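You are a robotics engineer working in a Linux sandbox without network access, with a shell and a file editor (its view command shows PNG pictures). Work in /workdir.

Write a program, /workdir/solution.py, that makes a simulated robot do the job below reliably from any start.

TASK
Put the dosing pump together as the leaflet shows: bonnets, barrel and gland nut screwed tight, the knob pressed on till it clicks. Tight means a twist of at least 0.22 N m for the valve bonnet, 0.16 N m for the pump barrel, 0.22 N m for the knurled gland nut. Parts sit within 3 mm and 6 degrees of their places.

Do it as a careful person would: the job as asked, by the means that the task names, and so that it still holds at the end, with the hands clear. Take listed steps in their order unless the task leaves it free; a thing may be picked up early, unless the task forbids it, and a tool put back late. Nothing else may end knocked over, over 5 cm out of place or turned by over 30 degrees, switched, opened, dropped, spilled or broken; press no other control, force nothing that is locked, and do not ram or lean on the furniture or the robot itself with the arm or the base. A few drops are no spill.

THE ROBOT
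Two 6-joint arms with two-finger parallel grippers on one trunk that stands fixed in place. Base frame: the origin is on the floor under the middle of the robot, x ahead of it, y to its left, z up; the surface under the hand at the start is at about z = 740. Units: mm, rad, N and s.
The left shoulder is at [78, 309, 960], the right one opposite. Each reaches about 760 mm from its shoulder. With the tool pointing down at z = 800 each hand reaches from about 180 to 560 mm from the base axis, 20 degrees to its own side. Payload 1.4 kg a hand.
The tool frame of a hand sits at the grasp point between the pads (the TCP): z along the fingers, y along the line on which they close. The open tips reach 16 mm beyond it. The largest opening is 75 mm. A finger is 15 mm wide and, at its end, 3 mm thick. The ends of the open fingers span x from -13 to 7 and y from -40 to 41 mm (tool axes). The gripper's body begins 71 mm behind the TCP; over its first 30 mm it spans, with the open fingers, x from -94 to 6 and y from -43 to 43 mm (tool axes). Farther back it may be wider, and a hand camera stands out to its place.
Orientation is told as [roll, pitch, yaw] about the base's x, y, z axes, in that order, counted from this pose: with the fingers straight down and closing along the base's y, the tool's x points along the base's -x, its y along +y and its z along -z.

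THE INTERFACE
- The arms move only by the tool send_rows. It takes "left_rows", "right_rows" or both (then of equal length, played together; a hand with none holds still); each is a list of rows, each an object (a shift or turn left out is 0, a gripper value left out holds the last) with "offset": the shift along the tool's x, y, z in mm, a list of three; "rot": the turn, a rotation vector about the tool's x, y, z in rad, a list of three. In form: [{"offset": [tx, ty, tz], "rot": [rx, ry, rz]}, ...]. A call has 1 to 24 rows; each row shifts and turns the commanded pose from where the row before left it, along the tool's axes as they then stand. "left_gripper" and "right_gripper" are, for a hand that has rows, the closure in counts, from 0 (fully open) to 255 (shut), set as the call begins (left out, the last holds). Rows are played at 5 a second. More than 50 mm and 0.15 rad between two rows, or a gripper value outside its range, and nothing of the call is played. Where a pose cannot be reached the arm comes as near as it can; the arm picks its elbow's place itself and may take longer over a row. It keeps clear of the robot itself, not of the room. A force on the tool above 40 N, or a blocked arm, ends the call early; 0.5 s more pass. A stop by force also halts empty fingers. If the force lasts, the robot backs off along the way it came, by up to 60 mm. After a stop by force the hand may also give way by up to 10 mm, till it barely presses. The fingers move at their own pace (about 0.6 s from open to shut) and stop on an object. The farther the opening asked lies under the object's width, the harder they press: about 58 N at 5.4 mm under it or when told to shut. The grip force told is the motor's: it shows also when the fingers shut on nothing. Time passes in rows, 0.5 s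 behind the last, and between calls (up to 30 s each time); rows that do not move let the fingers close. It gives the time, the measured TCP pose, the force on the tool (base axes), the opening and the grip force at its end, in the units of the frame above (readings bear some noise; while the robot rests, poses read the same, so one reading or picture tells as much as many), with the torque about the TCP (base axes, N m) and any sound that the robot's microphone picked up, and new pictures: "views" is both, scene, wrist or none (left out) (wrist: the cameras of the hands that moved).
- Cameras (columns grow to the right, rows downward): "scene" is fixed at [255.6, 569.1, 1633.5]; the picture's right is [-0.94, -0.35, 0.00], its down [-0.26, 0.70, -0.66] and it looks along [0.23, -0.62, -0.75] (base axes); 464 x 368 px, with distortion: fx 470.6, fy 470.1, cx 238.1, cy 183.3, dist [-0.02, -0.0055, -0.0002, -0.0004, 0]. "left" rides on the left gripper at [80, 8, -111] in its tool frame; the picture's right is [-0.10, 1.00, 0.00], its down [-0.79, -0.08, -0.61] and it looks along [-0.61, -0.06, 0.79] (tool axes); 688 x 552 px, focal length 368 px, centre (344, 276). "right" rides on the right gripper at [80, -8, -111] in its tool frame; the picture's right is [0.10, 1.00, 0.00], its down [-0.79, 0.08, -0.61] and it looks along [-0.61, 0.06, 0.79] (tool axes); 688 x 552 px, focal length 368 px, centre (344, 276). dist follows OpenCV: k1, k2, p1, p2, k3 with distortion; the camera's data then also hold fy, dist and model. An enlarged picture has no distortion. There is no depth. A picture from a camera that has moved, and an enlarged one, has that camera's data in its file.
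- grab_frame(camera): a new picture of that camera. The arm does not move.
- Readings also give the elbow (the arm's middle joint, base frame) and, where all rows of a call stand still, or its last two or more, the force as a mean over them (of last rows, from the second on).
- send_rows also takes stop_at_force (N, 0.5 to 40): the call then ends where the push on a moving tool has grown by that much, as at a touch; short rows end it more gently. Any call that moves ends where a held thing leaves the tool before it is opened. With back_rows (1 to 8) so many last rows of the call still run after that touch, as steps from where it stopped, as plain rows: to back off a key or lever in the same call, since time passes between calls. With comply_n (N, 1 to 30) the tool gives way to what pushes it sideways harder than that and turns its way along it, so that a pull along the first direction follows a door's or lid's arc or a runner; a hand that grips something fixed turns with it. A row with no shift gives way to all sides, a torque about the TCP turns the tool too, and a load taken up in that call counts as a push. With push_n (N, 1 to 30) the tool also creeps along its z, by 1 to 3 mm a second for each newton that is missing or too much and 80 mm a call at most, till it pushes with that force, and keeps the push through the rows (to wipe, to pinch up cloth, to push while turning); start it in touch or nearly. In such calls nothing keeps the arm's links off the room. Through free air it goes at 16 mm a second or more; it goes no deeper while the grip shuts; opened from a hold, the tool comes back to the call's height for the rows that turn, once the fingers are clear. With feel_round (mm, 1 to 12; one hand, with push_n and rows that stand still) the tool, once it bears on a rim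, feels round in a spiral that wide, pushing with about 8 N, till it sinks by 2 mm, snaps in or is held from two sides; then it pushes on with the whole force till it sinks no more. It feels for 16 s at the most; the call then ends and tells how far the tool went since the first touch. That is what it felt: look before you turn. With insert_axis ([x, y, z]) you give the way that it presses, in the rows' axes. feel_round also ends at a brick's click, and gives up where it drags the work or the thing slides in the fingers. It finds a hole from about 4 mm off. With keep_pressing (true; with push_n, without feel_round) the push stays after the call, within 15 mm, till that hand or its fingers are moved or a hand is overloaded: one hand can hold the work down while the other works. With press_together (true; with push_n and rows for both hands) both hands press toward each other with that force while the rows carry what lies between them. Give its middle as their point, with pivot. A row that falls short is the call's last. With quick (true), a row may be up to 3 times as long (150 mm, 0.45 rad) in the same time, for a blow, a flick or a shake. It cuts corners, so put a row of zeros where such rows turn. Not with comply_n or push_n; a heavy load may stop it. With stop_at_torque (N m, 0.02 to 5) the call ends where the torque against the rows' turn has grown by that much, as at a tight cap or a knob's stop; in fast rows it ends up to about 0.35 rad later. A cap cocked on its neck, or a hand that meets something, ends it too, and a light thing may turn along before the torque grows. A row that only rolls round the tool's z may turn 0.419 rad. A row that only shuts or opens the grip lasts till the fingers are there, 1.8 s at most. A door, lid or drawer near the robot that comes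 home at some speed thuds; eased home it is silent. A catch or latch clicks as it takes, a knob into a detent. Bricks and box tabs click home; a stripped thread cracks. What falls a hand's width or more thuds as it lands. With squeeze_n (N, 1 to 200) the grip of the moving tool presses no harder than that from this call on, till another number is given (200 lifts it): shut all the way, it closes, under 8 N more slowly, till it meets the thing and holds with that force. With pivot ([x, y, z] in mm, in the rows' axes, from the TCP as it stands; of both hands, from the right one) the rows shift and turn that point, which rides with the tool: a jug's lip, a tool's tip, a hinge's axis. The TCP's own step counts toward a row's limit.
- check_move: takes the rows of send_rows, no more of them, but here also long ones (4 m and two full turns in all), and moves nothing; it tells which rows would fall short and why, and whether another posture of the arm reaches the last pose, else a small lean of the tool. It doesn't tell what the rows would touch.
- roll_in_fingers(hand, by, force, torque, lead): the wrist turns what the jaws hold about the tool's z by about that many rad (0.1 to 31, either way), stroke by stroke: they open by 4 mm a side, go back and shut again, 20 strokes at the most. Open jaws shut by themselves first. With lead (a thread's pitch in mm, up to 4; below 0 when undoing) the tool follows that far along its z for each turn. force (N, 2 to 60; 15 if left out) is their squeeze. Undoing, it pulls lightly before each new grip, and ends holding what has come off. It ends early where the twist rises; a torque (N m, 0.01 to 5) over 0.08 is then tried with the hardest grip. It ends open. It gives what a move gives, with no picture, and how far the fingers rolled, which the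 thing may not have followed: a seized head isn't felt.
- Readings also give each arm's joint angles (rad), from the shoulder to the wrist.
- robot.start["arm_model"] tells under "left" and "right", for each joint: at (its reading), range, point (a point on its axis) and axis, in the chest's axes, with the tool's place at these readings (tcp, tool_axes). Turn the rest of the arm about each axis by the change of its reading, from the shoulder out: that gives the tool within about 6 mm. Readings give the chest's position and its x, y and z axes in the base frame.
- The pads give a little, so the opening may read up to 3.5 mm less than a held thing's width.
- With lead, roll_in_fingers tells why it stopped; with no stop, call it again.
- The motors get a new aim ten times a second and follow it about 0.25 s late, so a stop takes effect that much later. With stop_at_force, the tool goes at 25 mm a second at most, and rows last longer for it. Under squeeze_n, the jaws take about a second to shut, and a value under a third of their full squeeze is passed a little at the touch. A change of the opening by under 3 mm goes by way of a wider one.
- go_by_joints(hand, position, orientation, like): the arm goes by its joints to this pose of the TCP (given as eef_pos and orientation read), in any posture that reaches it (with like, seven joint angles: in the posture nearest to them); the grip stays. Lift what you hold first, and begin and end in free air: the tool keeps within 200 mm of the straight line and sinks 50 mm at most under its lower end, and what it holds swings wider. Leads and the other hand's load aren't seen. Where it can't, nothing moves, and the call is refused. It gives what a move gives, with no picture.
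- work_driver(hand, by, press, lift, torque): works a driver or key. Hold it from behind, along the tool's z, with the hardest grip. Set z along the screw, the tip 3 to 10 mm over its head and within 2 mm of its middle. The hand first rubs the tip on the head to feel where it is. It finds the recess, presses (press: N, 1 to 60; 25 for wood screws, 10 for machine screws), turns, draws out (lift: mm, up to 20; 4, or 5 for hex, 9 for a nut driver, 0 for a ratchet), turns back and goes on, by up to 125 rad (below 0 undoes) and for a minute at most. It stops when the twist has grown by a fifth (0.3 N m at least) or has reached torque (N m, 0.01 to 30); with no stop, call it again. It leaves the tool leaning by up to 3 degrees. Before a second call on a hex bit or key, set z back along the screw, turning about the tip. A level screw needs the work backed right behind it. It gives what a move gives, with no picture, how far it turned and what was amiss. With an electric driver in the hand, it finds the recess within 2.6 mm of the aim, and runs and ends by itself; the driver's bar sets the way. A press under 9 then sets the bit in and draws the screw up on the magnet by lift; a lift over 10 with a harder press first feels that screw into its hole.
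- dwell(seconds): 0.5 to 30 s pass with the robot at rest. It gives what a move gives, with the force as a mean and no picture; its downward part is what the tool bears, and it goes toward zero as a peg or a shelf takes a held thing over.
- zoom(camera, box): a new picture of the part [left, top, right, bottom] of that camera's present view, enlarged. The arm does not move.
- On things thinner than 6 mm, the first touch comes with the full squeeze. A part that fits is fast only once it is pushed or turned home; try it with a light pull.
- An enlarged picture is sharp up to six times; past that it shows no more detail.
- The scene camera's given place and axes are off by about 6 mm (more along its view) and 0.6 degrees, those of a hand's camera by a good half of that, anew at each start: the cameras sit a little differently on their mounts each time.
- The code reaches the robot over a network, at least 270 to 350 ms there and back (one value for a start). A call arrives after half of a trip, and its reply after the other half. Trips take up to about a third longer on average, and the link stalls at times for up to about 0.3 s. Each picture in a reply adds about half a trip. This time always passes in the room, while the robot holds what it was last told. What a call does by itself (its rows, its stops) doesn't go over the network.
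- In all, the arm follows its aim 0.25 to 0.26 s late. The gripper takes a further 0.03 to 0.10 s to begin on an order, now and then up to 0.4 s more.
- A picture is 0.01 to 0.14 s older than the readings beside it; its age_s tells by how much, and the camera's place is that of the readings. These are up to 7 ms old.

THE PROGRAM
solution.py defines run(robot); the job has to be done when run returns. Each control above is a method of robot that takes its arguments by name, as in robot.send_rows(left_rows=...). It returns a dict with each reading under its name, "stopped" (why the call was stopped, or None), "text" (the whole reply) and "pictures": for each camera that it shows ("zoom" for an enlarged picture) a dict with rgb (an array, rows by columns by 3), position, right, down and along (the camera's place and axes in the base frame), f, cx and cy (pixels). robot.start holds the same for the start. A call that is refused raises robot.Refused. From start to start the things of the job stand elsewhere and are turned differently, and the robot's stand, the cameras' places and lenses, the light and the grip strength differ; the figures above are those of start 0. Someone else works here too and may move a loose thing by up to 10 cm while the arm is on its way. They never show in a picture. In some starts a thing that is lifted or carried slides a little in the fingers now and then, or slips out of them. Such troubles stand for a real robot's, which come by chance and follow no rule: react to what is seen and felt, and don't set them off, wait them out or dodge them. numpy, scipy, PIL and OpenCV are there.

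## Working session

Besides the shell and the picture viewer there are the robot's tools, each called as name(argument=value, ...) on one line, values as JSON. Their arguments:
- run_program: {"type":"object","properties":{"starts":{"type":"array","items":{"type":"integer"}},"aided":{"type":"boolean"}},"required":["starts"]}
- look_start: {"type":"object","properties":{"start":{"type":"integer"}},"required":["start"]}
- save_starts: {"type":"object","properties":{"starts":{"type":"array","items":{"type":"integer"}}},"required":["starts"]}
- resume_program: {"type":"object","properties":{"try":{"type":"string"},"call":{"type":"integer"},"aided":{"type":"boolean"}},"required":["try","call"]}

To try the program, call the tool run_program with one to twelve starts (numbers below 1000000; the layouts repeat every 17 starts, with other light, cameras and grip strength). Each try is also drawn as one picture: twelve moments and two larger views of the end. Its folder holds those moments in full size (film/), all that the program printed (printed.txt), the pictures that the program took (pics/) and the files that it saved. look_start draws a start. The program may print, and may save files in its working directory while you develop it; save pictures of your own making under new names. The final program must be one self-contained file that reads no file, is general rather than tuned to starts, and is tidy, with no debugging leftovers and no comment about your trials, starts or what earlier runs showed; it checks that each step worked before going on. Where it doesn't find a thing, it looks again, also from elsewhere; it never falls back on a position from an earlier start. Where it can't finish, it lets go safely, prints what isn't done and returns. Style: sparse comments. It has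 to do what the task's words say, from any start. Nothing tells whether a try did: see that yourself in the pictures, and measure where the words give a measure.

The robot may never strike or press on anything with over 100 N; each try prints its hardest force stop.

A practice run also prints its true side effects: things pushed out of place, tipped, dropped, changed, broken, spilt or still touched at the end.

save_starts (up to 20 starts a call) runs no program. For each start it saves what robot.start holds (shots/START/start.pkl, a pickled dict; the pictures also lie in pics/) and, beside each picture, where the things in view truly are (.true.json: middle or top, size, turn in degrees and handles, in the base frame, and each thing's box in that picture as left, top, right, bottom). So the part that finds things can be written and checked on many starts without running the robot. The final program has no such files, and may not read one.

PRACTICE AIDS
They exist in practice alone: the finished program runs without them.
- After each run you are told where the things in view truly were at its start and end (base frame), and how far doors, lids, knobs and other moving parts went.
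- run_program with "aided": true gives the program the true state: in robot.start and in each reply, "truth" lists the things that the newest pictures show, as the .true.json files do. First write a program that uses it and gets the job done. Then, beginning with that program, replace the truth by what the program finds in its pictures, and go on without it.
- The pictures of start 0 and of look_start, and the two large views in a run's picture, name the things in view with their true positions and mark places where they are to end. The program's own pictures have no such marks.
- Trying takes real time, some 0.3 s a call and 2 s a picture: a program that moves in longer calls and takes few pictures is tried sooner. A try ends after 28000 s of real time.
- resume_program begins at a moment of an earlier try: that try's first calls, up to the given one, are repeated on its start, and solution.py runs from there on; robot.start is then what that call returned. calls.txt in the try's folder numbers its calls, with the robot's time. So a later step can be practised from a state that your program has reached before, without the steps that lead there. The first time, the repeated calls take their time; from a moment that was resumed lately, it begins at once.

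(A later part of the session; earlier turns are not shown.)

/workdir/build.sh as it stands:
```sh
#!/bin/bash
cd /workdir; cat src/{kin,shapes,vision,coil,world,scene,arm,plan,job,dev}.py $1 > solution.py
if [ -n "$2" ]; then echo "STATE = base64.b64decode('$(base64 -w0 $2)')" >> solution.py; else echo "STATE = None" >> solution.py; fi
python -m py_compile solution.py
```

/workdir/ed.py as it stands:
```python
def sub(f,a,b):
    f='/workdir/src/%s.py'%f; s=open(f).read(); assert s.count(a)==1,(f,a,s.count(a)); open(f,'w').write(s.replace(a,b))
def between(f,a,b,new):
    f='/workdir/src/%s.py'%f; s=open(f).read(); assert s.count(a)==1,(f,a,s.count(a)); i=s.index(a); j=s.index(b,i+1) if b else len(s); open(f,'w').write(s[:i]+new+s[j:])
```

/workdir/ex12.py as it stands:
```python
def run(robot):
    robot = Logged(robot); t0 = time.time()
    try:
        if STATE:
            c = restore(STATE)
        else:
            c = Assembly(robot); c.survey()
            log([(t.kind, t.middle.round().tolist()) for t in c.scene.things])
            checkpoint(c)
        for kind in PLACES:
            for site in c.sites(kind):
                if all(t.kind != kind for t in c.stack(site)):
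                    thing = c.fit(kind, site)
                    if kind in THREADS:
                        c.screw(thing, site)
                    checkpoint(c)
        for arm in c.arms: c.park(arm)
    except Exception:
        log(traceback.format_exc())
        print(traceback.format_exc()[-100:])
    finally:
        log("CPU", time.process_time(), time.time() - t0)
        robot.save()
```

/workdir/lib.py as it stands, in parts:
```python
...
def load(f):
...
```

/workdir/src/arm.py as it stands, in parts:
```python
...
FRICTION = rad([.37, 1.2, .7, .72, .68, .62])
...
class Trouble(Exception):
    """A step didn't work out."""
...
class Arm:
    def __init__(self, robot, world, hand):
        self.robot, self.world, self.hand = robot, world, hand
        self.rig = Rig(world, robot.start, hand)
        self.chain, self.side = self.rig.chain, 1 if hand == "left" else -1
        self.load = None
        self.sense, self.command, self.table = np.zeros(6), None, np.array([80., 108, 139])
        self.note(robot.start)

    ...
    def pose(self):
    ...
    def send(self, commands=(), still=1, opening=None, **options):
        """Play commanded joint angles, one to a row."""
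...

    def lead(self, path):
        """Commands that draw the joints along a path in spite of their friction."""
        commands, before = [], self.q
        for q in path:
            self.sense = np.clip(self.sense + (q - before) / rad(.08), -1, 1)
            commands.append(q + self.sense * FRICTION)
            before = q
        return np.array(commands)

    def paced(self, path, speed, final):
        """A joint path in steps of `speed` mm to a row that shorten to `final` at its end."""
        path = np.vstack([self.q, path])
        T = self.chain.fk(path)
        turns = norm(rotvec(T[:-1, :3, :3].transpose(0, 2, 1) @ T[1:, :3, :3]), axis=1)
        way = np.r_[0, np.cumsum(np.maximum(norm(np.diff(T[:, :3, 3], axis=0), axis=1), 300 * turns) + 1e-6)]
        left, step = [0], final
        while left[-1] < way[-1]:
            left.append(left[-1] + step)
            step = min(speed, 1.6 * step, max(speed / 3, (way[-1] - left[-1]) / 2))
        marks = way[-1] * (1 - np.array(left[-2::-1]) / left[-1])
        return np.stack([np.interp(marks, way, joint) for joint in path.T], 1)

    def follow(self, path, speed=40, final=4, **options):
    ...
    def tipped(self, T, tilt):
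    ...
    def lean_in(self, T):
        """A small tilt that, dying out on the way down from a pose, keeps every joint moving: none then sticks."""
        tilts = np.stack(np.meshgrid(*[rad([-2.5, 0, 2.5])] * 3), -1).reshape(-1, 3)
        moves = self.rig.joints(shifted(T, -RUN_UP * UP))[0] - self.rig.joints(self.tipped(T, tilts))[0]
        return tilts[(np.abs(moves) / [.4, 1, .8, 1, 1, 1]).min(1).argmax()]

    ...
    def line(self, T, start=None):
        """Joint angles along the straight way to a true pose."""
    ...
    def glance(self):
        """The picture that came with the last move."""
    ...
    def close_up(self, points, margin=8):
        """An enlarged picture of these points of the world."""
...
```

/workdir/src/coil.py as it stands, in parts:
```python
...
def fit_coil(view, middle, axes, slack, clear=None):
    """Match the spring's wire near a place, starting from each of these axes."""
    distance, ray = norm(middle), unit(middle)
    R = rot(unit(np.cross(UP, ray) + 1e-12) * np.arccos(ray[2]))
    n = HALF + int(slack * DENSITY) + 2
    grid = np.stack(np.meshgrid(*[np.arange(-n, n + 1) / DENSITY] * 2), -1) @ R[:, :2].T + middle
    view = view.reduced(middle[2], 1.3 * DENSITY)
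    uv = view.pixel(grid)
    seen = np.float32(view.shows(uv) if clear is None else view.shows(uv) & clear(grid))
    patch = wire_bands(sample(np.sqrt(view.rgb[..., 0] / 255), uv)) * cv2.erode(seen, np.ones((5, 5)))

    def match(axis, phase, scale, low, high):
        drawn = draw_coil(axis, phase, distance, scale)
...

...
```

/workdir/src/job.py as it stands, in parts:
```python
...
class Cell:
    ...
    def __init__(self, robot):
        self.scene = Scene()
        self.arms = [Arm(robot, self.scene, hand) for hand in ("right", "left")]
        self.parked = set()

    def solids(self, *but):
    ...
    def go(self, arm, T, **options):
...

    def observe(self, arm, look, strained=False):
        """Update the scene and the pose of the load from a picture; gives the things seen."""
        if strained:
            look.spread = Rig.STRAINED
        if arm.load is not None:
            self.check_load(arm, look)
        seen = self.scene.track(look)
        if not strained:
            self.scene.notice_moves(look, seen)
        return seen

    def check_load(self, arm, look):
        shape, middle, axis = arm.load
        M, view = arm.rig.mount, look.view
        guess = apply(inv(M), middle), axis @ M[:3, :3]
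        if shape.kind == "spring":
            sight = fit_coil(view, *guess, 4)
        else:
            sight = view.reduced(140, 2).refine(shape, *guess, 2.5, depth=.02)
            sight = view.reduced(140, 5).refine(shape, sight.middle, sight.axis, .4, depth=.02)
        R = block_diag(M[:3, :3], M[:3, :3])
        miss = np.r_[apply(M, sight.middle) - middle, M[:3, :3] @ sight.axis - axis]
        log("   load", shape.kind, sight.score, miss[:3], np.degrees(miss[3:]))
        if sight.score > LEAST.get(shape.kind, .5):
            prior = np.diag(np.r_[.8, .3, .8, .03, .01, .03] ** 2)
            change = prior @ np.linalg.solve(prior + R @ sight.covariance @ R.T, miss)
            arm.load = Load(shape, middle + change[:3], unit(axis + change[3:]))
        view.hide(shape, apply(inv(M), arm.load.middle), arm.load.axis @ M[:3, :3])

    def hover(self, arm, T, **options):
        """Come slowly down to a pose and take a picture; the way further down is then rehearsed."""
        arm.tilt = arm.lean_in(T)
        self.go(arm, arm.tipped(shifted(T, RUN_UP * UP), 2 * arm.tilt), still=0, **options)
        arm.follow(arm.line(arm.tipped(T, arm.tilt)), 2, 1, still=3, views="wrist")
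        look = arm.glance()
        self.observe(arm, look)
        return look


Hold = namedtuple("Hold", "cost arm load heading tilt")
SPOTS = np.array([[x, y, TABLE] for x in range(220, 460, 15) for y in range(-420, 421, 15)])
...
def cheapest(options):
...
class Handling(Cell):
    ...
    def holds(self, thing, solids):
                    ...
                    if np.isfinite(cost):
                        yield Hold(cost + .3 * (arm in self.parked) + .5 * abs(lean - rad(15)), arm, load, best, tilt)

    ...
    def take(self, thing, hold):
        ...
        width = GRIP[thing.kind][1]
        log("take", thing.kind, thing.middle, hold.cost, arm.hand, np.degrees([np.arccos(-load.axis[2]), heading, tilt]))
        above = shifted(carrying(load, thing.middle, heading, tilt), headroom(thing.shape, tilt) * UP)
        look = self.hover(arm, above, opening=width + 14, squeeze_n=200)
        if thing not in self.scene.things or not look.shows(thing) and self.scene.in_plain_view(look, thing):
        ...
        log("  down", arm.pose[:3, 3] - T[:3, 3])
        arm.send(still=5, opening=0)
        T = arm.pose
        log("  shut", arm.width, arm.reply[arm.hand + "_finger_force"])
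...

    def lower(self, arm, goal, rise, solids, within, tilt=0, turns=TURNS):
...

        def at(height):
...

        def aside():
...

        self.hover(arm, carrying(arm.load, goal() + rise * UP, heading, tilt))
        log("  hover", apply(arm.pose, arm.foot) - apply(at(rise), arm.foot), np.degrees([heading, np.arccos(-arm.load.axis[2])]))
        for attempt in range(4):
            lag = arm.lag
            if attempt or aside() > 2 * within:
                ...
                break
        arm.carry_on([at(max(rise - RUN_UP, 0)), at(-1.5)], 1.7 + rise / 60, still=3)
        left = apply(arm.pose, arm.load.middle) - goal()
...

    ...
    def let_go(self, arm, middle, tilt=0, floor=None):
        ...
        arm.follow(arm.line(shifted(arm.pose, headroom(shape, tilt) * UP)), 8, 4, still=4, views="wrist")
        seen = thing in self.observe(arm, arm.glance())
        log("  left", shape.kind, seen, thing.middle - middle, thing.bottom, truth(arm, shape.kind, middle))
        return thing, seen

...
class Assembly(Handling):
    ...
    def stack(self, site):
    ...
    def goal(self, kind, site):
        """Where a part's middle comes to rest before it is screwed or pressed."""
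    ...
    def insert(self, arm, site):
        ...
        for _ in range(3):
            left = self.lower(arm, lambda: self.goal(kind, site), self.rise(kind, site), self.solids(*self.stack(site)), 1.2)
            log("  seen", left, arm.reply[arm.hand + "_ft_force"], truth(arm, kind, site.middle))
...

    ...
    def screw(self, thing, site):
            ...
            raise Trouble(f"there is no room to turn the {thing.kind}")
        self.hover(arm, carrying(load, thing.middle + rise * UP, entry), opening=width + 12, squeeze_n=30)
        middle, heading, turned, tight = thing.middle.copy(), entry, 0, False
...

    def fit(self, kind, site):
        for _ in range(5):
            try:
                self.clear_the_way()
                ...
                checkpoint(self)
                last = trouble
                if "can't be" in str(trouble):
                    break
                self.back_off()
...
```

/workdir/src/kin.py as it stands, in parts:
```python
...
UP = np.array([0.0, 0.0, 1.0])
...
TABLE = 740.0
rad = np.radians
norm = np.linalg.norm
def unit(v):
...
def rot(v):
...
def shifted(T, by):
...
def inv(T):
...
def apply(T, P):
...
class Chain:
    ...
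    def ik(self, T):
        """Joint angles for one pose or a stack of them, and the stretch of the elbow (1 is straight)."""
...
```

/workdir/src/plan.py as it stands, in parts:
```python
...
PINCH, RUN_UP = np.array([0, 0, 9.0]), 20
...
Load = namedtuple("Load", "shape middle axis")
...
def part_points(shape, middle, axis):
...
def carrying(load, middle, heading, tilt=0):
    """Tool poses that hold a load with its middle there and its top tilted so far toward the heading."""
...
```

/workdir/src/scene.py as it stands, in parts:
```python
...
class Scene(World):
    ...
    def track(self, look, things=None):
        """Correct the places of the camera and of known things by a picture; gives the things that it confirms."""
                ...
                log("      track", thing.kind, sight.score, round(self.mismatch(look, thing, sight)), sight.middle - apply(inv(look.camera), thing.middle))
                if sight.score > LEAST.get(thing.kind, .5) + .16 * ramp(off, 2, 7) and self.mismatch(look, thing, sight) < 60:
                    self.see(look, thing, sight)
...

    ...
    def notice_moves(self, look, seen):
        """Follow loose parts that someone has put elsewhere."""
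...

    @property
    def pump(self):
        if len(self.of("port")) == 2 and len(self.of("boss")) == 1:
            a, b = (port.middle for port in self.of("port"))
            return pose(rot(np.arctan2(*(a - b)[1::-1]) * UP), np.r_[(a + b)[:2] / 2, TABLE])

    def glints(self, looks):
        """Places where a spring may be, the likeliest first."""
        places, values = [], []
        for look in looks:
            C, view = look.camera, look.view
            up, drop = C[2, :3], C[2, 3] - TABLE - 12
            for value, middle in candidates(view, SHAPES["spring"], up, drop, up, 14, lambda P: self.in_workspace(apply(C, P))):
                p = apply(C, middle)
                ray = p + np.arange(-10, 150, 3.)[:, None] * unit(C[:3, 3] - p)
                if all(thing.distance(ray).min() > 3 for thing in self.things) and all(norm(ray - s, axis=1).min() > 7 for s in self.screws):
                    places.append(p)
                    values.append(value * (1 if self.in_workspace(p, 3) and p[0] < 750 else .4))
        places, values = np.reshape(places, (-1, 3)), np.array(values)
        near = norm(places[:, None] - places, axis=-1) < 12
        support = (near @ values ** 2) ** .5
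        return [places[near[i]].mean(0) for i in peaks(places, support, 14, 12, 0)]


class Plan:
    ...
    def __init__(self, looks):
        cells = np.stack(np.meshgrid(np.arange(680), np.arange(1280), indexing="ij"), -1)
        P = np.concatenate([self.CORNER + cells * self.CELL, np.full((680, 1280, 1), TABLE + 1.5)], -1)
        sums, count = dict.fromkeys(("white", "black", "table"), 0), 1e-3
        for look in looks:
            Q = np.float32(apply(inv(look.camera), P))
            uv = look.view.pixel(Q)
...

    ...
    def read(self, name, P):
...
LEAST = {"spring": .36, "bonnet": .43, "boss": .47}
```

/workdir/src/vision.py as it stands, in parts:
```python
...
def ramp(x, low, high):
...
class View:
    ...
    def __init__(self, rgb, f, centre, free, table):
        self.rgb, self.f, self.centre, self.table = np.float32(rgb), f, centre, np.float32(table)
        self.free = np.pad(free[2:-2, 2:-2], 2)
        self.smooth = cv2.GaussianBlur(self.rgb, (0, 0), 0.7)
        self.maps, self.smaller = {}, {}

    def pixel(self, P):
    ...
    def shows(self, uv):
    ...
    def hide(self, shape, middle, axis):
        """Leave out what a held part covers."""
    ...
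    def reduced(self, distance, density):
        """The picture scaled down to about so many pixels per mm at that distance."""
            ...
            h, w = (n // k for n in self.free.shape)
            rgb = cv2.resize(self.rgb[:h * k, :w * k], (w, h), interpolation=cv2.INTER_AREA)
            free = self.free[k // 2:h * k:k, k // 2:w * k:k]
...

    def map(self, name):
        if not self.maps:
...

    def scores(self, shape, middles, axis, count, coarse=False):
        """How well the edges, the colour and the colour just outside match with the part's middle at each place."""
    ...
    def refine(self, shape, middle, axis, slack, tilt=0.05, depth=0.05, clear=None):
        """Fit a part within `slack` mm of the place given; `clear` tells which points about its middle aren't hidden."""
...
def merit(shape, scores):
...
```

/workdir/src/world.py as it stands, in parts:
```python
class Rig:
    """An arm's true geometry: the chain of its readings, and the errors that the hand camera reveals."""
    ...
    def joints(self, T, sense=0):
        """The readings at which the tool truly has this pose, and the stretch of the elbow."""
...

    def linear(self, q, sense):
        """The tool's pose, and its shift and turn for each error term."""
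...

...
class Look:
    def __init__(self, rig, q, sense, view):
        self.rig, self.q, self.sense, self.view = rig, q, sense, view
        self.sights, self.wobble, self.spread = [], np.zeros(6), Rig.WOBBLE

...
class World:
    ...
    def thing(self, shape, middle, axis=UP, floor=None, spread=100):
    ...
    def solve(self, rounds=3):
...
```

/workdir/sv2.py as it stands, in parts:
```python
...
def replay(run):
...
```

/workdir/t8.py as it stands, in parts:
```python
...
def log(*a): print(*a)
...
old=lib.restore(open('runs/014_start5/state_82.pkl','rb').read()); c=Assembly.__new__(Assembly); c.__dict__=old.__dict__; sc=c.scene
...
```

```bash
cd /workdir; python - <<'E'
from ed import *
sub('vision','''        self.rgb, self.f, self.centre, self.table = np.float32(rgb), f, centre, np.float32(table)
        self.free = np.pad(free[2:-2, 2:-2], 2)
        self.smooth = cv2.GaussianBlur(self.rgb, (0, 0), 0.7)
        self.maps, self.smaller = {}, {}
''','''        self.rgb, self.f, self.centre, self.table = rgb, f, centre, np.float32(table)
        self.free, self.smaller = np.pad(free[2:-2, 2:-2], 2), {}

    @property
    @lru_cache(4)
    def smooth(self):
        return cv2.GaussianBlur(np.float32(self.rgb), (0, 0), 0.7)
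''')
between('vision','    def map(self','    def scores','''    @property
    @lru_cache(4)
    def maps(self):
        """Edge strength in eight directions, and how much each pixel is of each colour class."""
        gx, gy = (cv2.Sobel(self.smooth, -1, k, 1 - k, scale=1 / 8) for k in (1, 0))
        light = (self.smooth.mean(2) + 30) ** 2
        xx, xy, yy = ((a * b).sum(2) / light for a, b in ((gx, gx), (gx, gy), (gy, gy)))
        power = [np.sqrt(np.maximum(xx * np.cos(a) ** 2 + xy * np.sin(2 * a) + yy * np.sin(a) ** 2, 0))
                 for a in np.float32(np.arange(8) * np.pi / 8)]
        lines = [np.maximum(power[k] - 1.5 * power[k - 4], 0) for k in range(8)]
        lines = np.array([cv2.GaussianBlur(cv2.dilate(g / (g + .04), np.ones((3, 3))), (0, 0), 1) for g in lines])
        r, g, b = np.moveaxis(self.smooth / self.table * np.float32([.58, .78, 1]), 2, 0)
        blue, top = (b - r) / (b + r + .15), np.maximum(np.maximum(r, g), b)
        grey = ramp(blue, .15, .08) * ramp(blue, -.22, -.12)
        warm, green = ramp(blue, -.15, -.3), (g - b) / np.maximum(r - b, .05)
        rough = np.sqrt(xx + yy)
        metal = .8 * ramp(blue, .17, .08) * ramp(top, .3, .5)
        return {"lines": lines - .7 * lines.mean(0), "white": grey * ramp(top, .6, 1), "grey": grey * ramp(top, .3, .5),
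                "black": ramp(top, .36, .2), "red": warm * ramp(green, .45, .3), "yellow": warm * ramp(green, .45, .6),
                "table": ramp(blue, .1, .17) * ramp(top, .25, .4) * ramp(rough, .12, .05),
                "sparkle": np.maximum(cv2.GaussianBlur(ramp(rough, .05, .25), (0, 0), .8), metal)}

''')
import re
for m in ('vision','scene','coil','job'):
    f='src/%s.py'%m; s=open(f).read(); s=re.sub(r'\.map\(([^()]*)\)',r'.maps[\1]',s); open(f,'w').write(s)
sub('vision','cv2.resize(self.rgb[:h * k, :w * k], (w, h)','cv2.resize(np.float32(self.rgb[:h * k, :w * k]), (w, h)')
sub('coil','np.sqrt(view.rgb[..., 0] / 255)','np.sqrt(np.float32(view.rgb[..., 0]) / 255)')
sub('scene','''np.stack(np.meshgrid(np.arange(680), np.arange(1280), indexing="ij"), -1)
        P = np.concatenate([self.CORNER + cells * self.CELL, np.full((680, 1280, 1), TABLE + 1.5)], -1)''','''np.stack(np.meshgrid(np.arange(680), np.arange(1280), indexing="ij"), -1)
        P = np.float32(np.concatenate([self.CORNER + cells * self.CELL, np.full((680, 1280, 1), TABLE + 1.5)], -1))''')
sub('scene','''            Q = np.float32(apply(inv(look.camera), P))''','''            T = np.float32(inv(look.camera))
            Q = P @ T[:3, :3].T + T[:3, 3]''')
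sub('scene','LEAST.get(thing.kind, .5) + .16 * ramp(off, 2, 7)','LEAST.get(thing.kind, .5) - .04 + .2 * ramp(off, 1, 7)')

between('arm','    def lead','    def paced','''    def lead(self, path, play=rad(.08)):
        """Commands that draw the joints along a path in spite of their friction."""
        commands, before = [], self.q
        for q in path:
            self.sense = np.clip(self.sense + (q - before) / play, -1, 1)
            commands.append(q + self.sense * FRICTION)
            before = q
        return np.array(commands)

''')
between('arm','''    @property
    def lag''','''    @property
    def foot''','''    @property
    def trim(self):
        """By how much the joints trail their commands more than was expected."""
        return np.zeros(6) if self.command is None else self.chain.ik(self.command)[0] - self.q - self.sense * FRICTION

''')
between('arm','        moves = self.rig.joints(shifted(T, -RUN_UP','    def line','''        end = self.rig.joints(shifted(T, -RUN_UP * UP))[0]
        plain, moves = end - self.rig.joints(T)[0], end - self.rig.joints(self.tipped(T, tilts))[0]
        against = np.abs(plain) * (plain * moves < 0)
        return tilts[((np.abs(moves) / [.4, 1, .8, 1, 1, 1]).min(1) - 3 * against.sum(1)).argmax()]

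    def carry_on(self, goals, speed, trim=None, **options):
        """Go on through true poses with the trim that the joints need now, or needed on such a way before."""
        trim = self.trim if trim is None else trim
        path = np.vstack([self.line(goal, start) for start, goal in zip([self.pose] + goals, goals)])
        self.send(self.lead(self.paced(path, speed, 1), rad(.3)) + trim, **options)

''')
between('job','        for attempt in range(4):\n            lag','        arm.carry_on([at(max(rise','''        trims = []
        for attempt in range(4):
            trims.append(arm.trim)
            if attempt or aside() > 2.5 * within:
                sense = arm.sense
                arm.follow(arm.line(at(rise + 12)), 8, 4, still=0)
                arm.sense = sense
            arm.carry_on([at(rise - 4), at(rise - 9)], 1.7, np.mean(trims, 0), still=3)
            log("  gate", apply(arm.pose, arm.foot) - apply(at(rise - 9), arm.foot), np.degrees(arm.trim - np.mean(trims, 0)))
            if aside() < within * (1 + attempt / 5):
                break
''')
sub('job','self.stack(site)), 1.2)','self.stack(site)), 1.4)')
between('job','    def observe','\n\nHold =','''    def observe(self, arm, look, strained=False):
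        """Update the scene and the pose of the load from a picture; gives the things seen."""
        if strained:
            look.spread = Rig.STRAINED
        look.shows_load = arm.load is not None and self.check_load(arm, look)
        seen = self.scene.track(look)
        if not strained:
            self.scene.notice_moves(look, seen)
        return seen

    def check_load(self, arm, look):
        """Correct the load's pose in the fingers, also when it has slid; tells whether it is seen."""
        shape, middle, axis = arm.load
        M, view = arm.rig.mount, look.view

        def fit(middle, axis, slack):
            middle, axis = apply(inv(M), middle), axis @ M[:3, :3]
            if shape.kind == "spring":
                return fit_coil(view, middle, axis, 1.5 * slack)
            sight = view.reduced(140, 2).refine(shape, middle, axis, slack, depth=.02)
            return view.reduced(140, 5).refine(shape, sight.middle, sight.axis, .4, depth=.02)

        sight, least = fit(middle, axis, 2.5), LEAST.get(shape.kind, .5)
        if sight.score < least + .1 and shape.kind != "spring":
            slides = np.stack(np.meshgrid(np.arange(-8, 8.1), 0, np.arange(-6, 12.1)), -1).reshape(-1, 3)
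            guesses = []
            for R in rot(np.multiply.outer(rad(np.arange(-20, 21, 5)), [0, 1, 0])):
                places = PINCH + R @ (middle - PINCH) + slides
                values = merit(shape, view.reduced(140, 1.3).scores(shape, apply(inv(M), places), R @ axis @ M[:3, :3], 120))
                guesses.append((-values.max(), places[values.argmax()], R @ axis))
            slid = fit(*cheapest(guesses)[1:], 1.5)
            sight = slid if slid.score > max(sight.score, least) + .05 else sight
        R = block_diag(M[:3, :3], M[:3, :3])
        miss, doubt = np.r_[apply(M, sight.middle) - middle, M[:3, :3] @ sight.axis - axis], R @ sight.covariance @ R.T
        log("   load", shape.kind, sight.score, miss[:3], np.degrees(miss[3:]))
        if sight.score > least:
            prior = np.diag(np.r_[.8, .3, .8, .03, .01, .03] ** 2)
            if miss @ np.linalg.solve(prior + doubt, miss) > 25:
                prior = np.diag(np.r_[4, .3, 4, .15, .01, .15] ** 2)
                log("   SLID")
            change = prior @ np.linalg.solve(prior + doubt, miss)
            arm.load = Load(shape, middle + change[:3], unit(axis + change[3:]))
        view.hide(shape, apply(inv(M), arm.load.middle), arm.load.axis @ M[:3, :3])
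        return sight.score > least

    def inspect(self, arm, thing):
        """Look at a thing and at the load, enlarged if the last picture doesn't show them; gives the picture used."""
        look = arm.glance()
        self.observe(arm, look)
        points = [part_points(thing.shape, thing.middle, thing.axis)] if thing in self.scene.things and not look.shows(thing) else []
        if arm.load is not None and not look.shows_load:
            points.append(apply(arm.pose, part_points(*arm.load)))
        if points:
            look = arm.close_up(np.vstack(points), 12)
            self.observe(arm, look)
        return look

    def hover(self, arm, T, thing, **options):
        """Come slowly down to a pose over a thing and look; the way further down is then rehearsed."""
        arm.tilt = arm.lean_in(T)
        self.go(arm, arm.tipped(shifted(T, RUN_UP * UP), 2 * arm.tilt), still=0, **options)
        arm.follow(arm.line(arm.tipped(T, arm.tilt)), 2, 1, still=3, views="wrist")
        return self.inspect(arm, thing)
''')
sub('job','self.hover(arm, above, opening','self.hover(arm, above, thing, opening')
sub('job','self.hover(arm, carrying(arm.load, goal() + rise * UP, heading, tilt))','self.hover(arm, carrying(arm.load, goal() + rise * UP, heading, tilt), None)')
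sub('job','entry), opening=width + 12','entry), thing, opening=width + 12')
sub('job','''        seen = thing in self.observe(arm, arm.glance())
        log("  left"''','''        seen = self.inspect(arm, thing).shows(thing)
        log("  left"''')
sub('job','''        seen = thing in self.observe(arm, arm.glance())
        log("  screwed"''','''        seen = self.inspect(arm, thing).shows(thing)
        log("  screwed"''')
sub('job','''        arm.send(still=5, opening=0)
        T = arm.pose''','''        if norm(arm.pose[:3, 3] - T[:3, 3]) > 4.5:
            raise Trouble(f"the fingers don't get round the {thing.kind}")
        arm.send(still=5, opening=0)
        T = arm.pose''')
sub('job','''        log("take", thing.kind''','''        self.tried.append(hold)
        log("take", thing.kind''')
sub('job','''                        yield Hold(cost + .3''','''                        cost += sum(arm is old.arm and load.axis @ old.load.axis > .99 for old in self.tried if old.load.shape is shape)
                        yield Hold(cost + .3''')
sub('job','''        self.parked = set()
''','''        self.parked, self.tried = set(), []
''')
sub('job','''    def fit(self, kind, site):
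''','''    def fit(self, kind, site):
        self.tried = []
''')
sub('world','self.sights, self.wobble, self.spread = [], np.zeros(6), Rig.WOBBLE','self.sights, self.shows_load, self.wobble, self.spread = [], False, np.zeros(6), Rig.WOBBLE')
sub('arm','        self.load = None\n        self.sense,','        self.load, self.tilt = None, np.zeros(3)\n        self.sense,')
E
export OMP_NUM_THREADS=1; /usr/bin/time -v python sv2.py 018_start4 2>&1 | grep "start4\|Maximum res\|Elapsed\|Error"; cat t8.py | head -30
```

```text
import os; os.environ['MODS']='kin shapes vision coil world scene arm plan job dev'
from lib import *
import lib
def log(*a): print(*a)
lib.log=log
class R: start={'pictures':{}}; Refused=Exception
lib.Logged(R)
lib.__dict__['__name__']='lib'
old=lib.restore(open('runs/014_start5/state_82.pkl','rb').read()); c=Assembly.__new__(Assembly); c.__dict__=old.__dict__; sc=c.scene
for t in sc.things: t.loose = t.kind not in ("port", "boss") and t.floor is not None
boss=sc.of('boss')[0]
for kind in ["ring", "bonnet", "barrel", "piston", "bush", "nut", "knob"]:
    site=sc.of('port')[1] if kind=='bonnet' else boss
    th=sc.loose(kind)[0]; t=time.time()
    H=list(c.holds(th,c.solids(th))); d=c.direct(H,kind,site,th) if kind not in('bush','nut','knob','piston') else (0,); t1=time.time(); r=c.relay(th,H,site)
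    print(kind,len(H),d[0],r[0],r[2:],t1-t,time.time()-t1)
```

```bash
cd /workdir; python - <<'E'
from ed import *
sub('job','        self.tried.append(hold)\n','        self.hold = hold\n')
sub('job','self.parked, self.tried = set(), []','self.parked, self.hold, self.failed = set(), None, []')
sub('job','        self.tried = []\n','        self.hold, self.failed = None, []\n')
sub('job','for old in self.tried if old.load.shape is shape)','for old in self.failed if old.load.shape is shape)')
sub('job','''                last = trouble
''','''                last = trouble
                self.failed += [self.hold] * (self.hold is not None)
''')
E
export OMP_NUM_THREADS=1; python - <<'E'
from sv2 import *
import resource
t=time.time(); L,sc,arms,looks=replay('018_start4'); G=sc.glints(looks); print(len(sc.things),G[:2],time.time()-t,resource.getrusage(0).ru_maxrss/1e3)
E
./build.sh ex12.py
```

```text
15 [array([395.8 , 548.26, 752.  ]), array([558.42, 397.18, 752.  ])] 45.353938817977905 436.9
```

```bash
cd /workdir; export OMP_NUM_THREADS=1; sed -i 's/@lru_cache(4)/@lru_cache(6)/' src/vision.py; python - <<'E' 2>&1 | cut -c1-150 | grep -v "^$" | head -24
from sv2 import *
import resource,cProfile,pstats
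t=time.time(); p=cProfile.Profile(); p.enable(); L,sc,arms,looks=replay('018_start4'); G=sc.glints(looks); p.disable(); print(len(sc.things),G[:2],time.time()-t,resource.getrusage(0).ru_maxrss/1e3)
pstats.Stats(p).sort_stats('cumtime').print_stats(16)
E
```

```text
15 [array([395.8 , 548.26, 752.  ]), array([558.42, 397.18, 752.  ])] 47.16311812400818 510.62
         13606350 function calls (13376192 primitive calls) in 47.160 seconds
   Ordered by: cumulative time
   List reduced from 440 to 16 due to restriction <16>
   ncalls  tottime  percall  cumtime  percall filename:lineno(function)
        1    0.000    0.000   45.428   45.428 /workdir/sv2.py:2(replay)
        1    0.002    0.002   44.070   44.070 src/scene.py:148(make_sense)
       24    0.003    0.000   23.457    0.977 src/scene.py:128(sights_in)
      967    0.020    0.000   23.425    0.024 src/scene.py:63(discover)
      276    0.614    0.002   16.842    0.061 src/vision.py:199(candidates)
     1203    3.433    0.003   11.113    0.009 src/vision.py:95(scores)
        3    0.001    0.000   10.347    3.449 src/scene.py:218(find_furniture)
        3    1.784    0.595    9.372    3.124 src/scene.py:263(__init__)
       81    3.599    0.044    9.225    0.114 src/vision.py:73(maps)
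      745    0.257    0.000    6.937    0.009 src/vision.py:151(refine)
     2181    0.060    0.000    6.747    0.003 src/world.py:50(linear)
       38    0.039    0.001    6.160    0.162 src/world.py:163(solve)
     1080    0.263    0.000    5.989    0.006 src/world.py:146(normal)
     6551    0.595    0.000    5.948    0.001 src/kin.py:84(fk)
     1363    0.234    0.000    5.873    0.004 src/world.py:123(residuals)
       12    0.002    0.000    5.625    0.469 src/scene.py:184(track)
```

```bash
cd /workdir; sed -i 's/log("CPU", time.process_time(), time.time() - t0)/log("CPU", time.process_time(), time.time() - t0, __import__("resource").getrusage(0).ru_maxrss \/\/ 1000)/' ex12.py; ./build.sh ex12.py
```

```text
(no output)
```

run_program(starts=[0,2,4,7,11,12], aided=true)

```text
start 0: the program ran to its end; ended at 498 s after 113 calls; force stops 0; side effects: none; picture: runs/020_start0/film.png
truly, at the start (base frame, mm): valve seat middle [382.0, 29.0, 748.0], turned -52.0 degrees; valve spring middle [321.0, 52.0, 748.0], turned 102.0 degrees; valve seat middle [611.0, -128.0, 748.0], turned 37.0 degrees; poppet middle [384.0, 81.0, 755.0], turned 91.0 degrees; valve spring middle [585.0, 90.0, 748.0], turned 163.0 degrees; seal ring middle [583.0, -260.0, 744.0], turned -148.0 degrees; piston middle [366.0, -261.0, 792.0], turned 98.0 degrees; guide bush middle [573.0, -7.0, 748.0], turned 117.0 degrees; valve bonnet middle [342.0, 158.0, 775.0], turned 86.0 degrees; valve bonnet middle [658.0, 173.0, 775.0], turned 162.0 degrees; pump barrel middle [537.0, -167.0, 780.0], turned -19.0 degrees; knurled gland nut middle [416.0, -181.0, 752.0], turned -114.0 degrees; rod knob middle [389.0, -57.0, 751.0], turned 104.0 degrees
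truly, at the end (base frame, mm): valve seat middle [484.0, 78.0, 796.0], turned -41.0 degrees; poppet middle [442.0, 279.0, 758.0], turned -109.0 degrees; valve spring middle [321.0, 52.0, 748.0], turned 102.0 degrees; valve seat middle [486.0, -79.0, 796.0], turned 57.0 degrees; poppet middle [330.0, -3.0, 750.0], turned 148.0 degrees; valve spring middle [585.0, 90.0, 748.0], turned 163.0 degrees; seal ring middle [583.0, -260.0, 744.0], turned -148.0 degrees; piston middle [366.0, -261.0, 792.0], turned 98.0 degrees; guide bush middle [573.0, -7.0, 748.0], turned 117.0 degrees; valve bonnet middle [342.0, 158.0, 775.0], turned 86.0 degrees; valve bonnet middle [658.0, 173.0, 775.0], turned 162.0 degrees; pump barrel middle [537.0, -167.0, 780.0], turned -19.0 degrees; knurled gland nut middle [416.0, -181.0, 752.0], turned -114.0 degrees; rod knob middle [389.0, -57.0, 751.0], turned 104.0 degrees
Lost(thing.kind, thing.middle, "isn't where it was")
<run_path>.Lost: the poppet isn't where it was

start 2: the program ran to its end; ended at 744 s after 193 calls; force stops 0; side effects: pump bonnet1 on the floor; picture: runs/020_start2/film.png
truly, at the start (base frame, mm): valve seat middle [455.0, 15.0, 748.0], turned -21.0 degrees; poppet middle [454.0, 313.0, 755.0], turned -67.0 degrees; valve spring middle [443.0, 357.0, 748.0], turned 119.0 degrees; valve seat middle [384.0, 88.0, 748.0], turned 180.0 degrees; poppet middle [623.0, 455.0, 755.0], turned -175.0 degrees; valve spring middle [411.0, 162.0, 748.0], turned -177.0 degrees; seal ring middle [418.0, -133.0, 744.0], turned 26.0 degrees; piston middle [664.0, -152.0, 792.0], turned 156.0 degrees; guide bush middle [372.0, -7.0, 748.0], turned 168.0 degrees; valve bonnet middle [444.0,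 217.0, 775.0], turned 164.0 degrees; valve bonnet middle [680.0, 16.0, 775.0], turned -88.0 degrees; pump barrel middle [601.0, -273.0, 780.0], turned 118.0 degrees; knurled gland nut middle [593.0, -157.0, 752.0], turned 26.0 degrees; rod knob middle [439.0, -61.0, 751.0], turned 4.0 degrees
truly, at the end (base frame, mm): valve seat middle [536.0, -28.0, 796.0], turned -25.0 degrees; poppet middle [536.0, -29.0, 806.0], turned -98.0 degrees; valve spring middle [536.0, -30.0, 822.0], turned 171.0 degrees; piston middle [664.0, -152.0, 792.0], turned 156.0 degrees; guide bush middle [372.0, -7.0, 748.0], turned 168.0 degrees; valve bonnet middle [535.0, 128.0, 818.0], turned 147.0 degrees; knurled gland nut middle [593.0, -157.0, 752.0], turned 26.0 degrees; rod knob middle [439.0, -61.0, 751.0], turned 4.0 degrees; leaflet middle [879.0, 41.0, 873.0], turned -85.0 degrees
h
    raise Trouble(f"the {kind} can't be reached")
<run_path>.Trouble: the bonnet can't be reached

start 4: the program ran to its end; ended at 1939 s after 506 calls; force stops 3, the hardest at 40 N; side effects: none; picture: runs/020_start4/film.png
truly, at the start (base frame, mm): valve seat middle [587.0, 241.0, 748.0], turned -125.0 degrees; poppet middle [399.0, 437.0, 755.0], turned -154.0 degrees; valve spring middle [424.0, 592.0, 748.0], turned 82.0 degrees; valve seat middle [358.0, 181.0, 748.0], turned 55.0 degrees; poppet middle [620.0, 576.0, 755.0], turned -49.0 degrees; valve spring middle [398.0, 553.0, 748.0], turned 41.0 degrees; seal ring middle [603.0, 48.0, 744.0], turned -168.0 degrees; piston middle [679.0, -21.0, 792.0], turned -167.0 degrees; guide bush middle [438.0, -55.0, 748.0], turned 163.0 degrees; valve bonnet middle [616.0, 367.0, 775.0], turned 90.0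 degrees; valve bonnet middle [306.0, 114.0, 775.0], turned 171.0 degrees; pump barrel middle [516.0, 57.0, 780.0], turned 56.0 degrees; knurled gland nut middle [623.0, -118.0, 752.0], turned 122.0 degrees; rod knob middle [324.0, 347.0, 751.0], turned -46.0 degrees
truly, at the end (base frame, mm): valve spring middle [487.0, 329.0, 822.0], turned 85.0 degrees; piston middle [486.0, 251.0, 854.0], turned 97.0 degrees; guide bush middle [557.0, 246.0, 748.0], turned -148.0 degrees; valve bonnet middle [485.0, 328.0, 818.0], turned 88.0 degrees; valve bonnet middle [485.0, 172.0, 818.0], turned -136.0 degrees; pump barrel middle [485.0, 250.0, 823.0], turned 77.0 degrees; knurled gland nut middle [485.0, 250.0, 863.0], turned -150.0 degrees; rod knob middle [486.0, 254.0, 907.0], turned -46.0 degrees

start 7: the program ran to its end; ended at 1988 s after 514 calls; force stops 4, the hardest at 42 N; side effects: pump knob is still touched; picture: runs/020_start7/film.png
truly, at the start (base frame, mm): valve seat middle [673.0, 303.0, 748.0], turned -1.0 degrees; poppet middle [369.0, 159.0, 755.0], turned 132.0 degrees; valve spring middle [311.0, 177.0, 748.0], turned -74.0 degrees; valve seat middle [360.0, 390.0, 748.0], turned -100.0 degrees; poppet middle [336.0, 234.0, 755.0], turned 41.0 degrees; valve spring middle [442.0, 101.0, 756.0], turned 104.0 degrees; seal ring middle [424.0, -260.0, 744.0], turned -2.0 degrees; piston middle [576.0, -212.0, 792.0], turned -90.0 degrees; guide bush middle [549.0, -281.0, 748.0], turned 60.0 degrees; valve bonnet middle [348.0, 458.0, 775.0], turned -20.0 degrees; valve bonnet middle [614.0, 214.0, 775.0], turned -177.0 degrees; pump barrel middle [569.0, -106.0, 780.0], turned 108.0 degrees; knurled gland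 nut middle [352.0, -67.0, 752.0], turned 132.0 degrees; rod knob middle [614.0, -14.0, 751.0], turned -144.0 degrees
truly, at the end (base frame, mm): seal ring middle [384.0, 82.0, 744.0], turned 74.0 degrees; piston middle [486.0, 101.0, 863.0], turned -67.0 degrees; guide bush middle [486.0, 101.0, 863.0], turned 101.0 degrees; valve bonnet middle [485.0, 178.0, 818.0], turned -39.0 degrees; valve bonnet middle [485.0, 22.0, 818.0], turned 150.0 degrees; pump barrel middle [485.0, 100.0, 823.0], turned 132.0 degrees; knurled gland nut middle [485.0, 100.0, 863.0], turned 150.0 degrees; rod knob middle [488.0, 103.0, 917.0], turned -125.0 degrees; leaflet middle [803.0, 33.0, 873.0], turned -93.0 degrees
ts limit at 42 N (the readings are from after the stop); the commanded pose is now the measured one

start 11: the program ran to its end; ended at 1489 s after 386 calls; force stops 0; side effects: none; picture: runs/020_start11/film.png
truly, at the start (base frame, mm): valve seat middle [376.0, 535.0, 748.0], turned 172.0 degrees; poppet middle [258.0, 100.0, 755.0], turned -163.0 degrees; valve spring middle [342.0, 308.0, 748.0], turned 12.0 degrees; valve seat middle [526.0, 261.0, 748.0], turned -59.0 degrees; poppet middle [247.0, 215.0, 755.0], turned -125.0 degrees; valve spring middle [560.0, 467.0, 748.0], turned -163.0 degrees; seal ring middle [496.0, -217.0, 744.0], turned 3.0 degrees; piston middle [537.0, 41.0, 792.0], turned 22.0 degrees; guide bush middle [593.0, 219.0, 748.0], turned -9.0 degrees; valve bonnet middle [612.0, 513.0, 775.0], turned -171.0 degrees; valve bonnet middle [578.0, 366.0, 775.0], turned -49.0 degrees; pump barrel middle [317.0, 119.0, 780.0], turned 78.0 degrees; knurled gland nut middle [475.0, -78.0, 752.0], turned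 140.0 degrees; rod knob middle [522.0, 150.0, 751.0], turned -149.0 degrees
truly, at the end (base frame, mm): piston middle [436.0, 199.0, 854.0], turned 30.0 degrees; guide bush middle [436.0, 199.0, 863.0], turned 19.0 degrees; valve bonnet middle [435.0, 278.0, 818.0], turned 157.0 degrees; valve bonnet middle [435.0, 122.0, 818.0], turned -90.0 degrees; pump barrel middle [435.0, 200.0, 823.0], turned 137.0 degrees; knurled gland nut middle [435.0, 200.0, 863.0], turned 159.0 degrees; rod knob middle [437.0, 199.0, 907.0], turned -87.0 degrees

start 12: the program ran to its end; ended at 2048 s after 570 calls; force stops 0; side effects: none; picture: runs/020_start12/film.png
truly, at the start (base frame, mm): valve seat middle [308.0, 111.0, 748.0], turned 119.0 degrees; poppet middle [407.0, 145.0, 755.0], turned -107.0 degrees; valve spring middle [423.0, 108.0, 748.0], turned 152.0 degrees; valve seat middle [571.0, -88.0, 748.0], turned -20.0 degrees; poppet middle [544.0, 65.0, 755.0], turned 120.0 degrees; valve spring middle [360.0, 137.0, 748.0], turned 53.0 degrees; seal ring middle [293.0, -154.0, 744.0], turned 105.0 degrees; piston middle [607.0, -152.0, 792.0], turned 168.0 degrees; guide bush middle [632.0, -15.0, 748.0], turned -2.0 degrees; valve bonnet middle [335.0, 331.0, 775.0], turned 136.0 degrees; valve bonnet middle [743.0, 151.0, 775.0], turned -138.0 degrees; pump barrel middle [561.0, -241.0, 780.0], turned 115.0 degrees; knurled gland nut middle [454.0, -225.0, 752.0], turned -111.0 degrees; rod knob middle [543.0, -158.0, 751.0], turned 101.0 degrees
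truly, at the end (base frame, mm): seal ring middle [485.0, -1.0, 798.0], turned 143.0 degrees; piston middle [485.0, 0.0, 854.0], turned -176.0 degrees; guide bush middle [484.0, 0.0, 863.0], turned -30.0 degrees; valve bonnet middle [485.0, 78.0, 818.0], turned -161.0 degrees; valve bonnet middle [485.0, -78.0, 818.0], turned 155.0 degrees; pump barrel middle [485.0, 0.0, 823.0], turned 142.0 degrees; knurled gland nut middle [485.0, 0.0, 863.0], turned -95.0 degrees; rod knob middle [485.0, 1.0, 907.0], turned 113.0 degrees
```

```bash
cd /workdir; for s in 0 2 4 7 11 12; do echo == $s; grep "TROUBLE\|SLID\|MOVED\|STOP.*left the\|CPU\|left .* False\|screwed" runs/020_start$s/log.txt | sed 's/  */ /g; s/t: [0-9.]* //; s/the commanded.*//' | cut -c1-120; done
```

```text
== 0
53 TROUBLE the poppet isn't where it was
64 TROUBLE the poppet isn't where it was
74 TROUBLE the poppet isn't where it was
88 TROUBLE the poppet isn't where it was
102 TROUBLE the poppet isn't where it was
113 CPU 120.44 604.65 619
== 2
151 screwed 730.40 True True [536.19 125. 784.01] [([535.0, 128.0, 818.0], 147.0, 0)]
158 TROUBLE the fingers don't get round the bonnet
176 left bonnet False [ 0. -0. -0.] [294.38 44.44 740. ] [([365.0, 47.0, 18.0], -95.0, 104)]
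178 MOVED bonnet [294.38 44.44 774.55] [614.79 76.57 774.52]
178 TROUBLE the bonnet isn't where it was
187 TROUBLE the fingers don't get round the bonnet
191 MOVED bonnet [615.16 76.77 774.58] [ 840.14 -490.83 774.55]
191 TROUBLE the bonnet isn't where it was
193 TROUBLE the bonnet can't be reached
193 CPU 138.03 880.78 495
== 4
25 TROUBLE the fingers don't get round the seat
149 screwed 757.57 True True [486.47 322.59 782.73] [([485.0, 328.0, 818.0], 88.0, 0)]
204 screwed 727.16 True True [484.83 166.03 783.46] [([485.0, 172.0, 818.0], -136.0, 0)]
276 screwed 734.04 True True [485.68 244.41 782.32] [([485.0, 250.0, 823.0], 77.0, 0)]
293 left piston False [0. 0. 0.] [310.69 122.01 740. ] [([314.0, 128.0, 792.0], -131.0, 0)]
310 left piston False [ 0. 0. -0.] [485.63 244.16 800. ] [([481.0, 250.0, 853.0], -59.0, 5)]
323 SLID
354 left bush False [0. 0. 0.] [485.63 244.16 856.3 ] [([557.0, 246.0, 748.0], -148.0, 0)]
372 MOVED nut [312.32 122.79 752.9 ] [332.59 59.53 752.55]
372 TROUBLE the nut isn't where it was
430 screwed 721.40 True True [485.75 244.05 850.34] [([485.0, 250.0, 863.0], -150.0, 0)]
446 TROUBLE the left arm was stopped: stopped in row 1 (left hand): the force on the tool passed its limit at 40 N (the 
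455 SLID
463 TROUBLE the left arm was stopped: stopped in row 1 (left hand): the force on the tool passed its limit at 40 N (the 
472 SLID
480 TROUBLE the left arm was stopped: stopped in row 1 (left hand): the force on the tool passed its limit at 40 N (the 
493 SLID
504 left knob False [0. 0. 0.] [485.63 244.16 901. ] [([486.0, 254.0, 907.0], -46.0, 2)]
506 CPU 254.58 2247.65 532
== 7
57 MOVED seat [353.79 386.28 748.61] [327.11 303.24 748.48]
57 TROUBLE the seat isn't where it was
173 screwed 733.84 True True [480.21 17.54 783.48] [([485.0, 22.0, 818.0], 150.0, 0)]
223 screwed 728.17 True True [479.89 174.26 782.87] [([485.0, 178.0, 818.0], -39.0, 0)]
244 TROUBLE the fingers don't get round the barrel
249 TROUBLE the fingers don't get round the barrel
294 TROUBLE the barrel doesn't go in
354 screwed 732.57 True True [479.5 96.79 783.42] [([485.0, 100.0, 823.0], 132.0, 0)]
377 left piston False [-0. -0. -0.] [479.6 95.83 800. ] [([485.0, 100.0, 852.0], -58.0, 0)]
439 screwed 739.57 True True [480.45 95.89 850.84] [([485.0, 100.0, 863.0], 150.0, 0)]
467 TROUBLE the right arm was stopped: stopped in row 12 (right hand): the arm was blocked (hand on something outside); 
470 SLID
480 TROUBLE the right arm was stopped: stopped in row 8 (right hand): the force on the tool passed its limit at 42 N (th
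491 TROUBLE the right arm was stopped: stopped in row 12 (right hand): the force on the tool passed its limit at 42 N (t
503 TROUBLE the right arm was stopped: stopped in row 12 (right hand): the force on the tool passed its limit at 41 N (t
513 TROUBLE the right arm was stopped: stopped in row 12 (right hand): the force on the tool passed its limit at 42 N (t
514 CPU 242.98 2562.23 679
== 11
160 screwed 734.03 True True [437.48 126.73 783.18] [([435.0, 122.0, 818.0], -90.0, 0)]
208 screwed 727.17 True True [436.59 283.6 783.73] [([435.0, 278.0, 818.0], 157.0, 0)]
284 screwed 729.01 True True [437.31 204.77 782.48] [([435.0, 200.0, 823.0], 137.0, 0)]
300 left piston False [ 0. 0. -0.] [437.31 204.47 800. ] [([435.0, 200.0, 854.0], 31.0, 0)]
365 screwed 736.49 True True [437.43 204.74 849.77] [([435.0, 200.0, 863.0], 159.0, 0)]
386 CPU 213.65 1740.90 611
== 12
57 TROUBLE the fingers don't get round the poppet
192 screwed 728.50 True True [481.31 -74.27 783.58] [([485.0, -78.0, 818.0], 155.0, 0)]
251 screwed 740.27 True True [479.91 82.08 782.84] [([485.0, 78.0, 818.0], -161.0, 0)]
342 screwed 724.71 True True [480.76 3.56 783.39] [([485.0, 0.0, 823.0], 142.0, 0)]
374 left piston False [-0. -0. -0.] [480.66 3.43 800. ] [([481.0, -2.0, 853.0], -172.0, 5)]
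395 left bush False [-0. -0. 0.] [480.66 3.43 856.3 ] [([486.0, 0.0, 863.0], -17.0, 0)]
419 TROUBLE the nut doesn't go in
441 TROUBLE the nut doesn't go in
467 TROUBLE the nut doesn't go in
493 TROUBLE the nut doesn't go in
551 screwed 732.41 True True [480.81 3.39 850.76] [([485.0, 0.0, 863.0], -95.0, 0)]
570 CPU 222.36 2584.40 526
```

```bash
cd /workdir; n=$(grep -n "take piston" runs/020_start11/log.txt | head -1 | cut -d: -f1); tail -n +$n runs/020_start11/log.txt | grep -v "track\|turn\|shut\|CHECK\|fetch\|STOP" | sed 's/  */ /g; s/\[ /[/g' | cut -c1-200
```

```text
284 take piston [539.36 45.38 791.31] 0.20 left [30. -22.97 0. ]
289 down [0. 0.14 0.32]
293 load piston 0.72 [-0.46 -0.25 0.47] [-0.4 0.33 0.23]
293 hover [-3.92 2.15 -3.07] [-14.15 30.52]
295 gate [0.13 -0.63 -0.65] [-0.13 -0.25 0.2 -0.1 -0.14 -0.21]
297 reading [0.29 -0.32 0.89]
297 seen [0.29 -0.32 0.89] [0.0, 0.6, 2.6] [([435.0, 200.0, 854.0], 31.0, 0)]
300 left piston False [0. 0. -0.] [437.31 204.47 800. ] [([435.0, 200.0, 854.0], 31.0, 0)]
300 take bush [594.52 223.66 745.98] 0.52 left [30. -43.12 0. ]
303 down [-1.67 -0.5 -1.5 ]
307 load bush 0.59 [-3.05 -0.23 3.77] [-1.9 1.19 1.17]
307 hover [-0.83 -1.28 -1.52] [-14.19 31.26]
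308 gate [0.95 -0.03 2.03] [0.06 0.23 0.13 0.01 0.12 0.17]
310 reading [-0.26 -0.16 0.16]
310 seen [-0.26 -0.16 0.16] [-0.9, -0.3, 6.1] [([436.0, 199.0, 864.0], 20.0, 1)]
312 left bush True [-0.08 -0.42 0.41] [437.23 204.05 856.71] [([436.0, 199.0, 863.0], 20.0, 0)]
312 take nut [476.98 -74.43 752.07] 0.53 left [30. -41.91 0. ]
315 down [0.88 -1.08 2.65]
319 load nut 0.69 [-0.26 -0.02 -0.04] [-0.65 1. 0.39]
319 hover [-2.8 2.32 0.22] [-14.25 30.76]
321 gate [-2.96 0.55 -1.18] [0.12 0.21 -0.44 -0.18 0.22 -0.26]
323 gate [-0.23 -0.05 -5.71] [0.05 -1.09 0.24 -0.12 0.1 -0.07]
325 reading [0.2 0.35 1.14]
325 seen [0.2 0.35 1.14] [-1.3, 1.6, 3.7] [([435.0, 200.0, 871.0], 169.0, 0)]
327 left nut True [-0. 0.56 1.28] [437.45 204.53 858.58] [([435.0, 200.0, 871.0], 169.0, 0)]
327 screw nut left [0. 100.82 -129.18 95.82]
329 centre [0.35 0.22 81.16]
365 screwed 736.49 True True [437.43 204.74 849.77] [([435.0, 200.0, 863.0], 159.0, 0)]
365 take knob [523.95 153.94 750.05] 0.75 left [15. -77.46 0. ]
370 down [-0.01 0.82 0.37]
374 load knob 0.72 [-2.03 -0.02 2.34] [0.45 0.72 -0.12]
374 hover [0.95 -1.76 -1.19] [-14.19 14.72]
375 gate [-3.23 1.43 -0.75] [0.17 0.13 -0.26 -0.49 0.17 -0.04]
377 gate [1.14 -0.08 0.91] [0.09 -0.04 0.23 -0. 0.16 0.17]
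378 reading [1.28 -0.21 -0.09]
378 seen [1.28 -0.21 -0.09] [0.1, -0.3, 0.7] [([436.0, 200.0, 912.0], -86.0, 0)]
379 press 6 [434.46 205.17 916.98] [-1.4, 0.6, 6.4] [([435.0, 200.0, 907.0], -86.0, 0)] ['t: 1464.2', 'heard: snap']
380 press 14 [434.13 204.88 916.36] [-0.4, 0.2, 14.3] [([435.0, 200.0, 907.0], -86.0, 1)] ['t: 1467.6']
381 press 22 [435.44 203.9 915.08] [-3.6, 0.2, 22.3] [([437.0, 199.0, 907.0], -86.0, 1)] ['t: 1471.0']
382 press 28 [435.3 203. 911.7] [-6.7, 0.8, 27.7] [([437.0, 198.0, 907.0], -87.0, 1)] ['t: 1474.4']
385 left knob True [0.53 -0.6 -3.36] [437.83 203.87 897.64] [([437.0, 199.0, 907.0], -87.0, 1)]
386 CPU 213.65 1740.90 611
```

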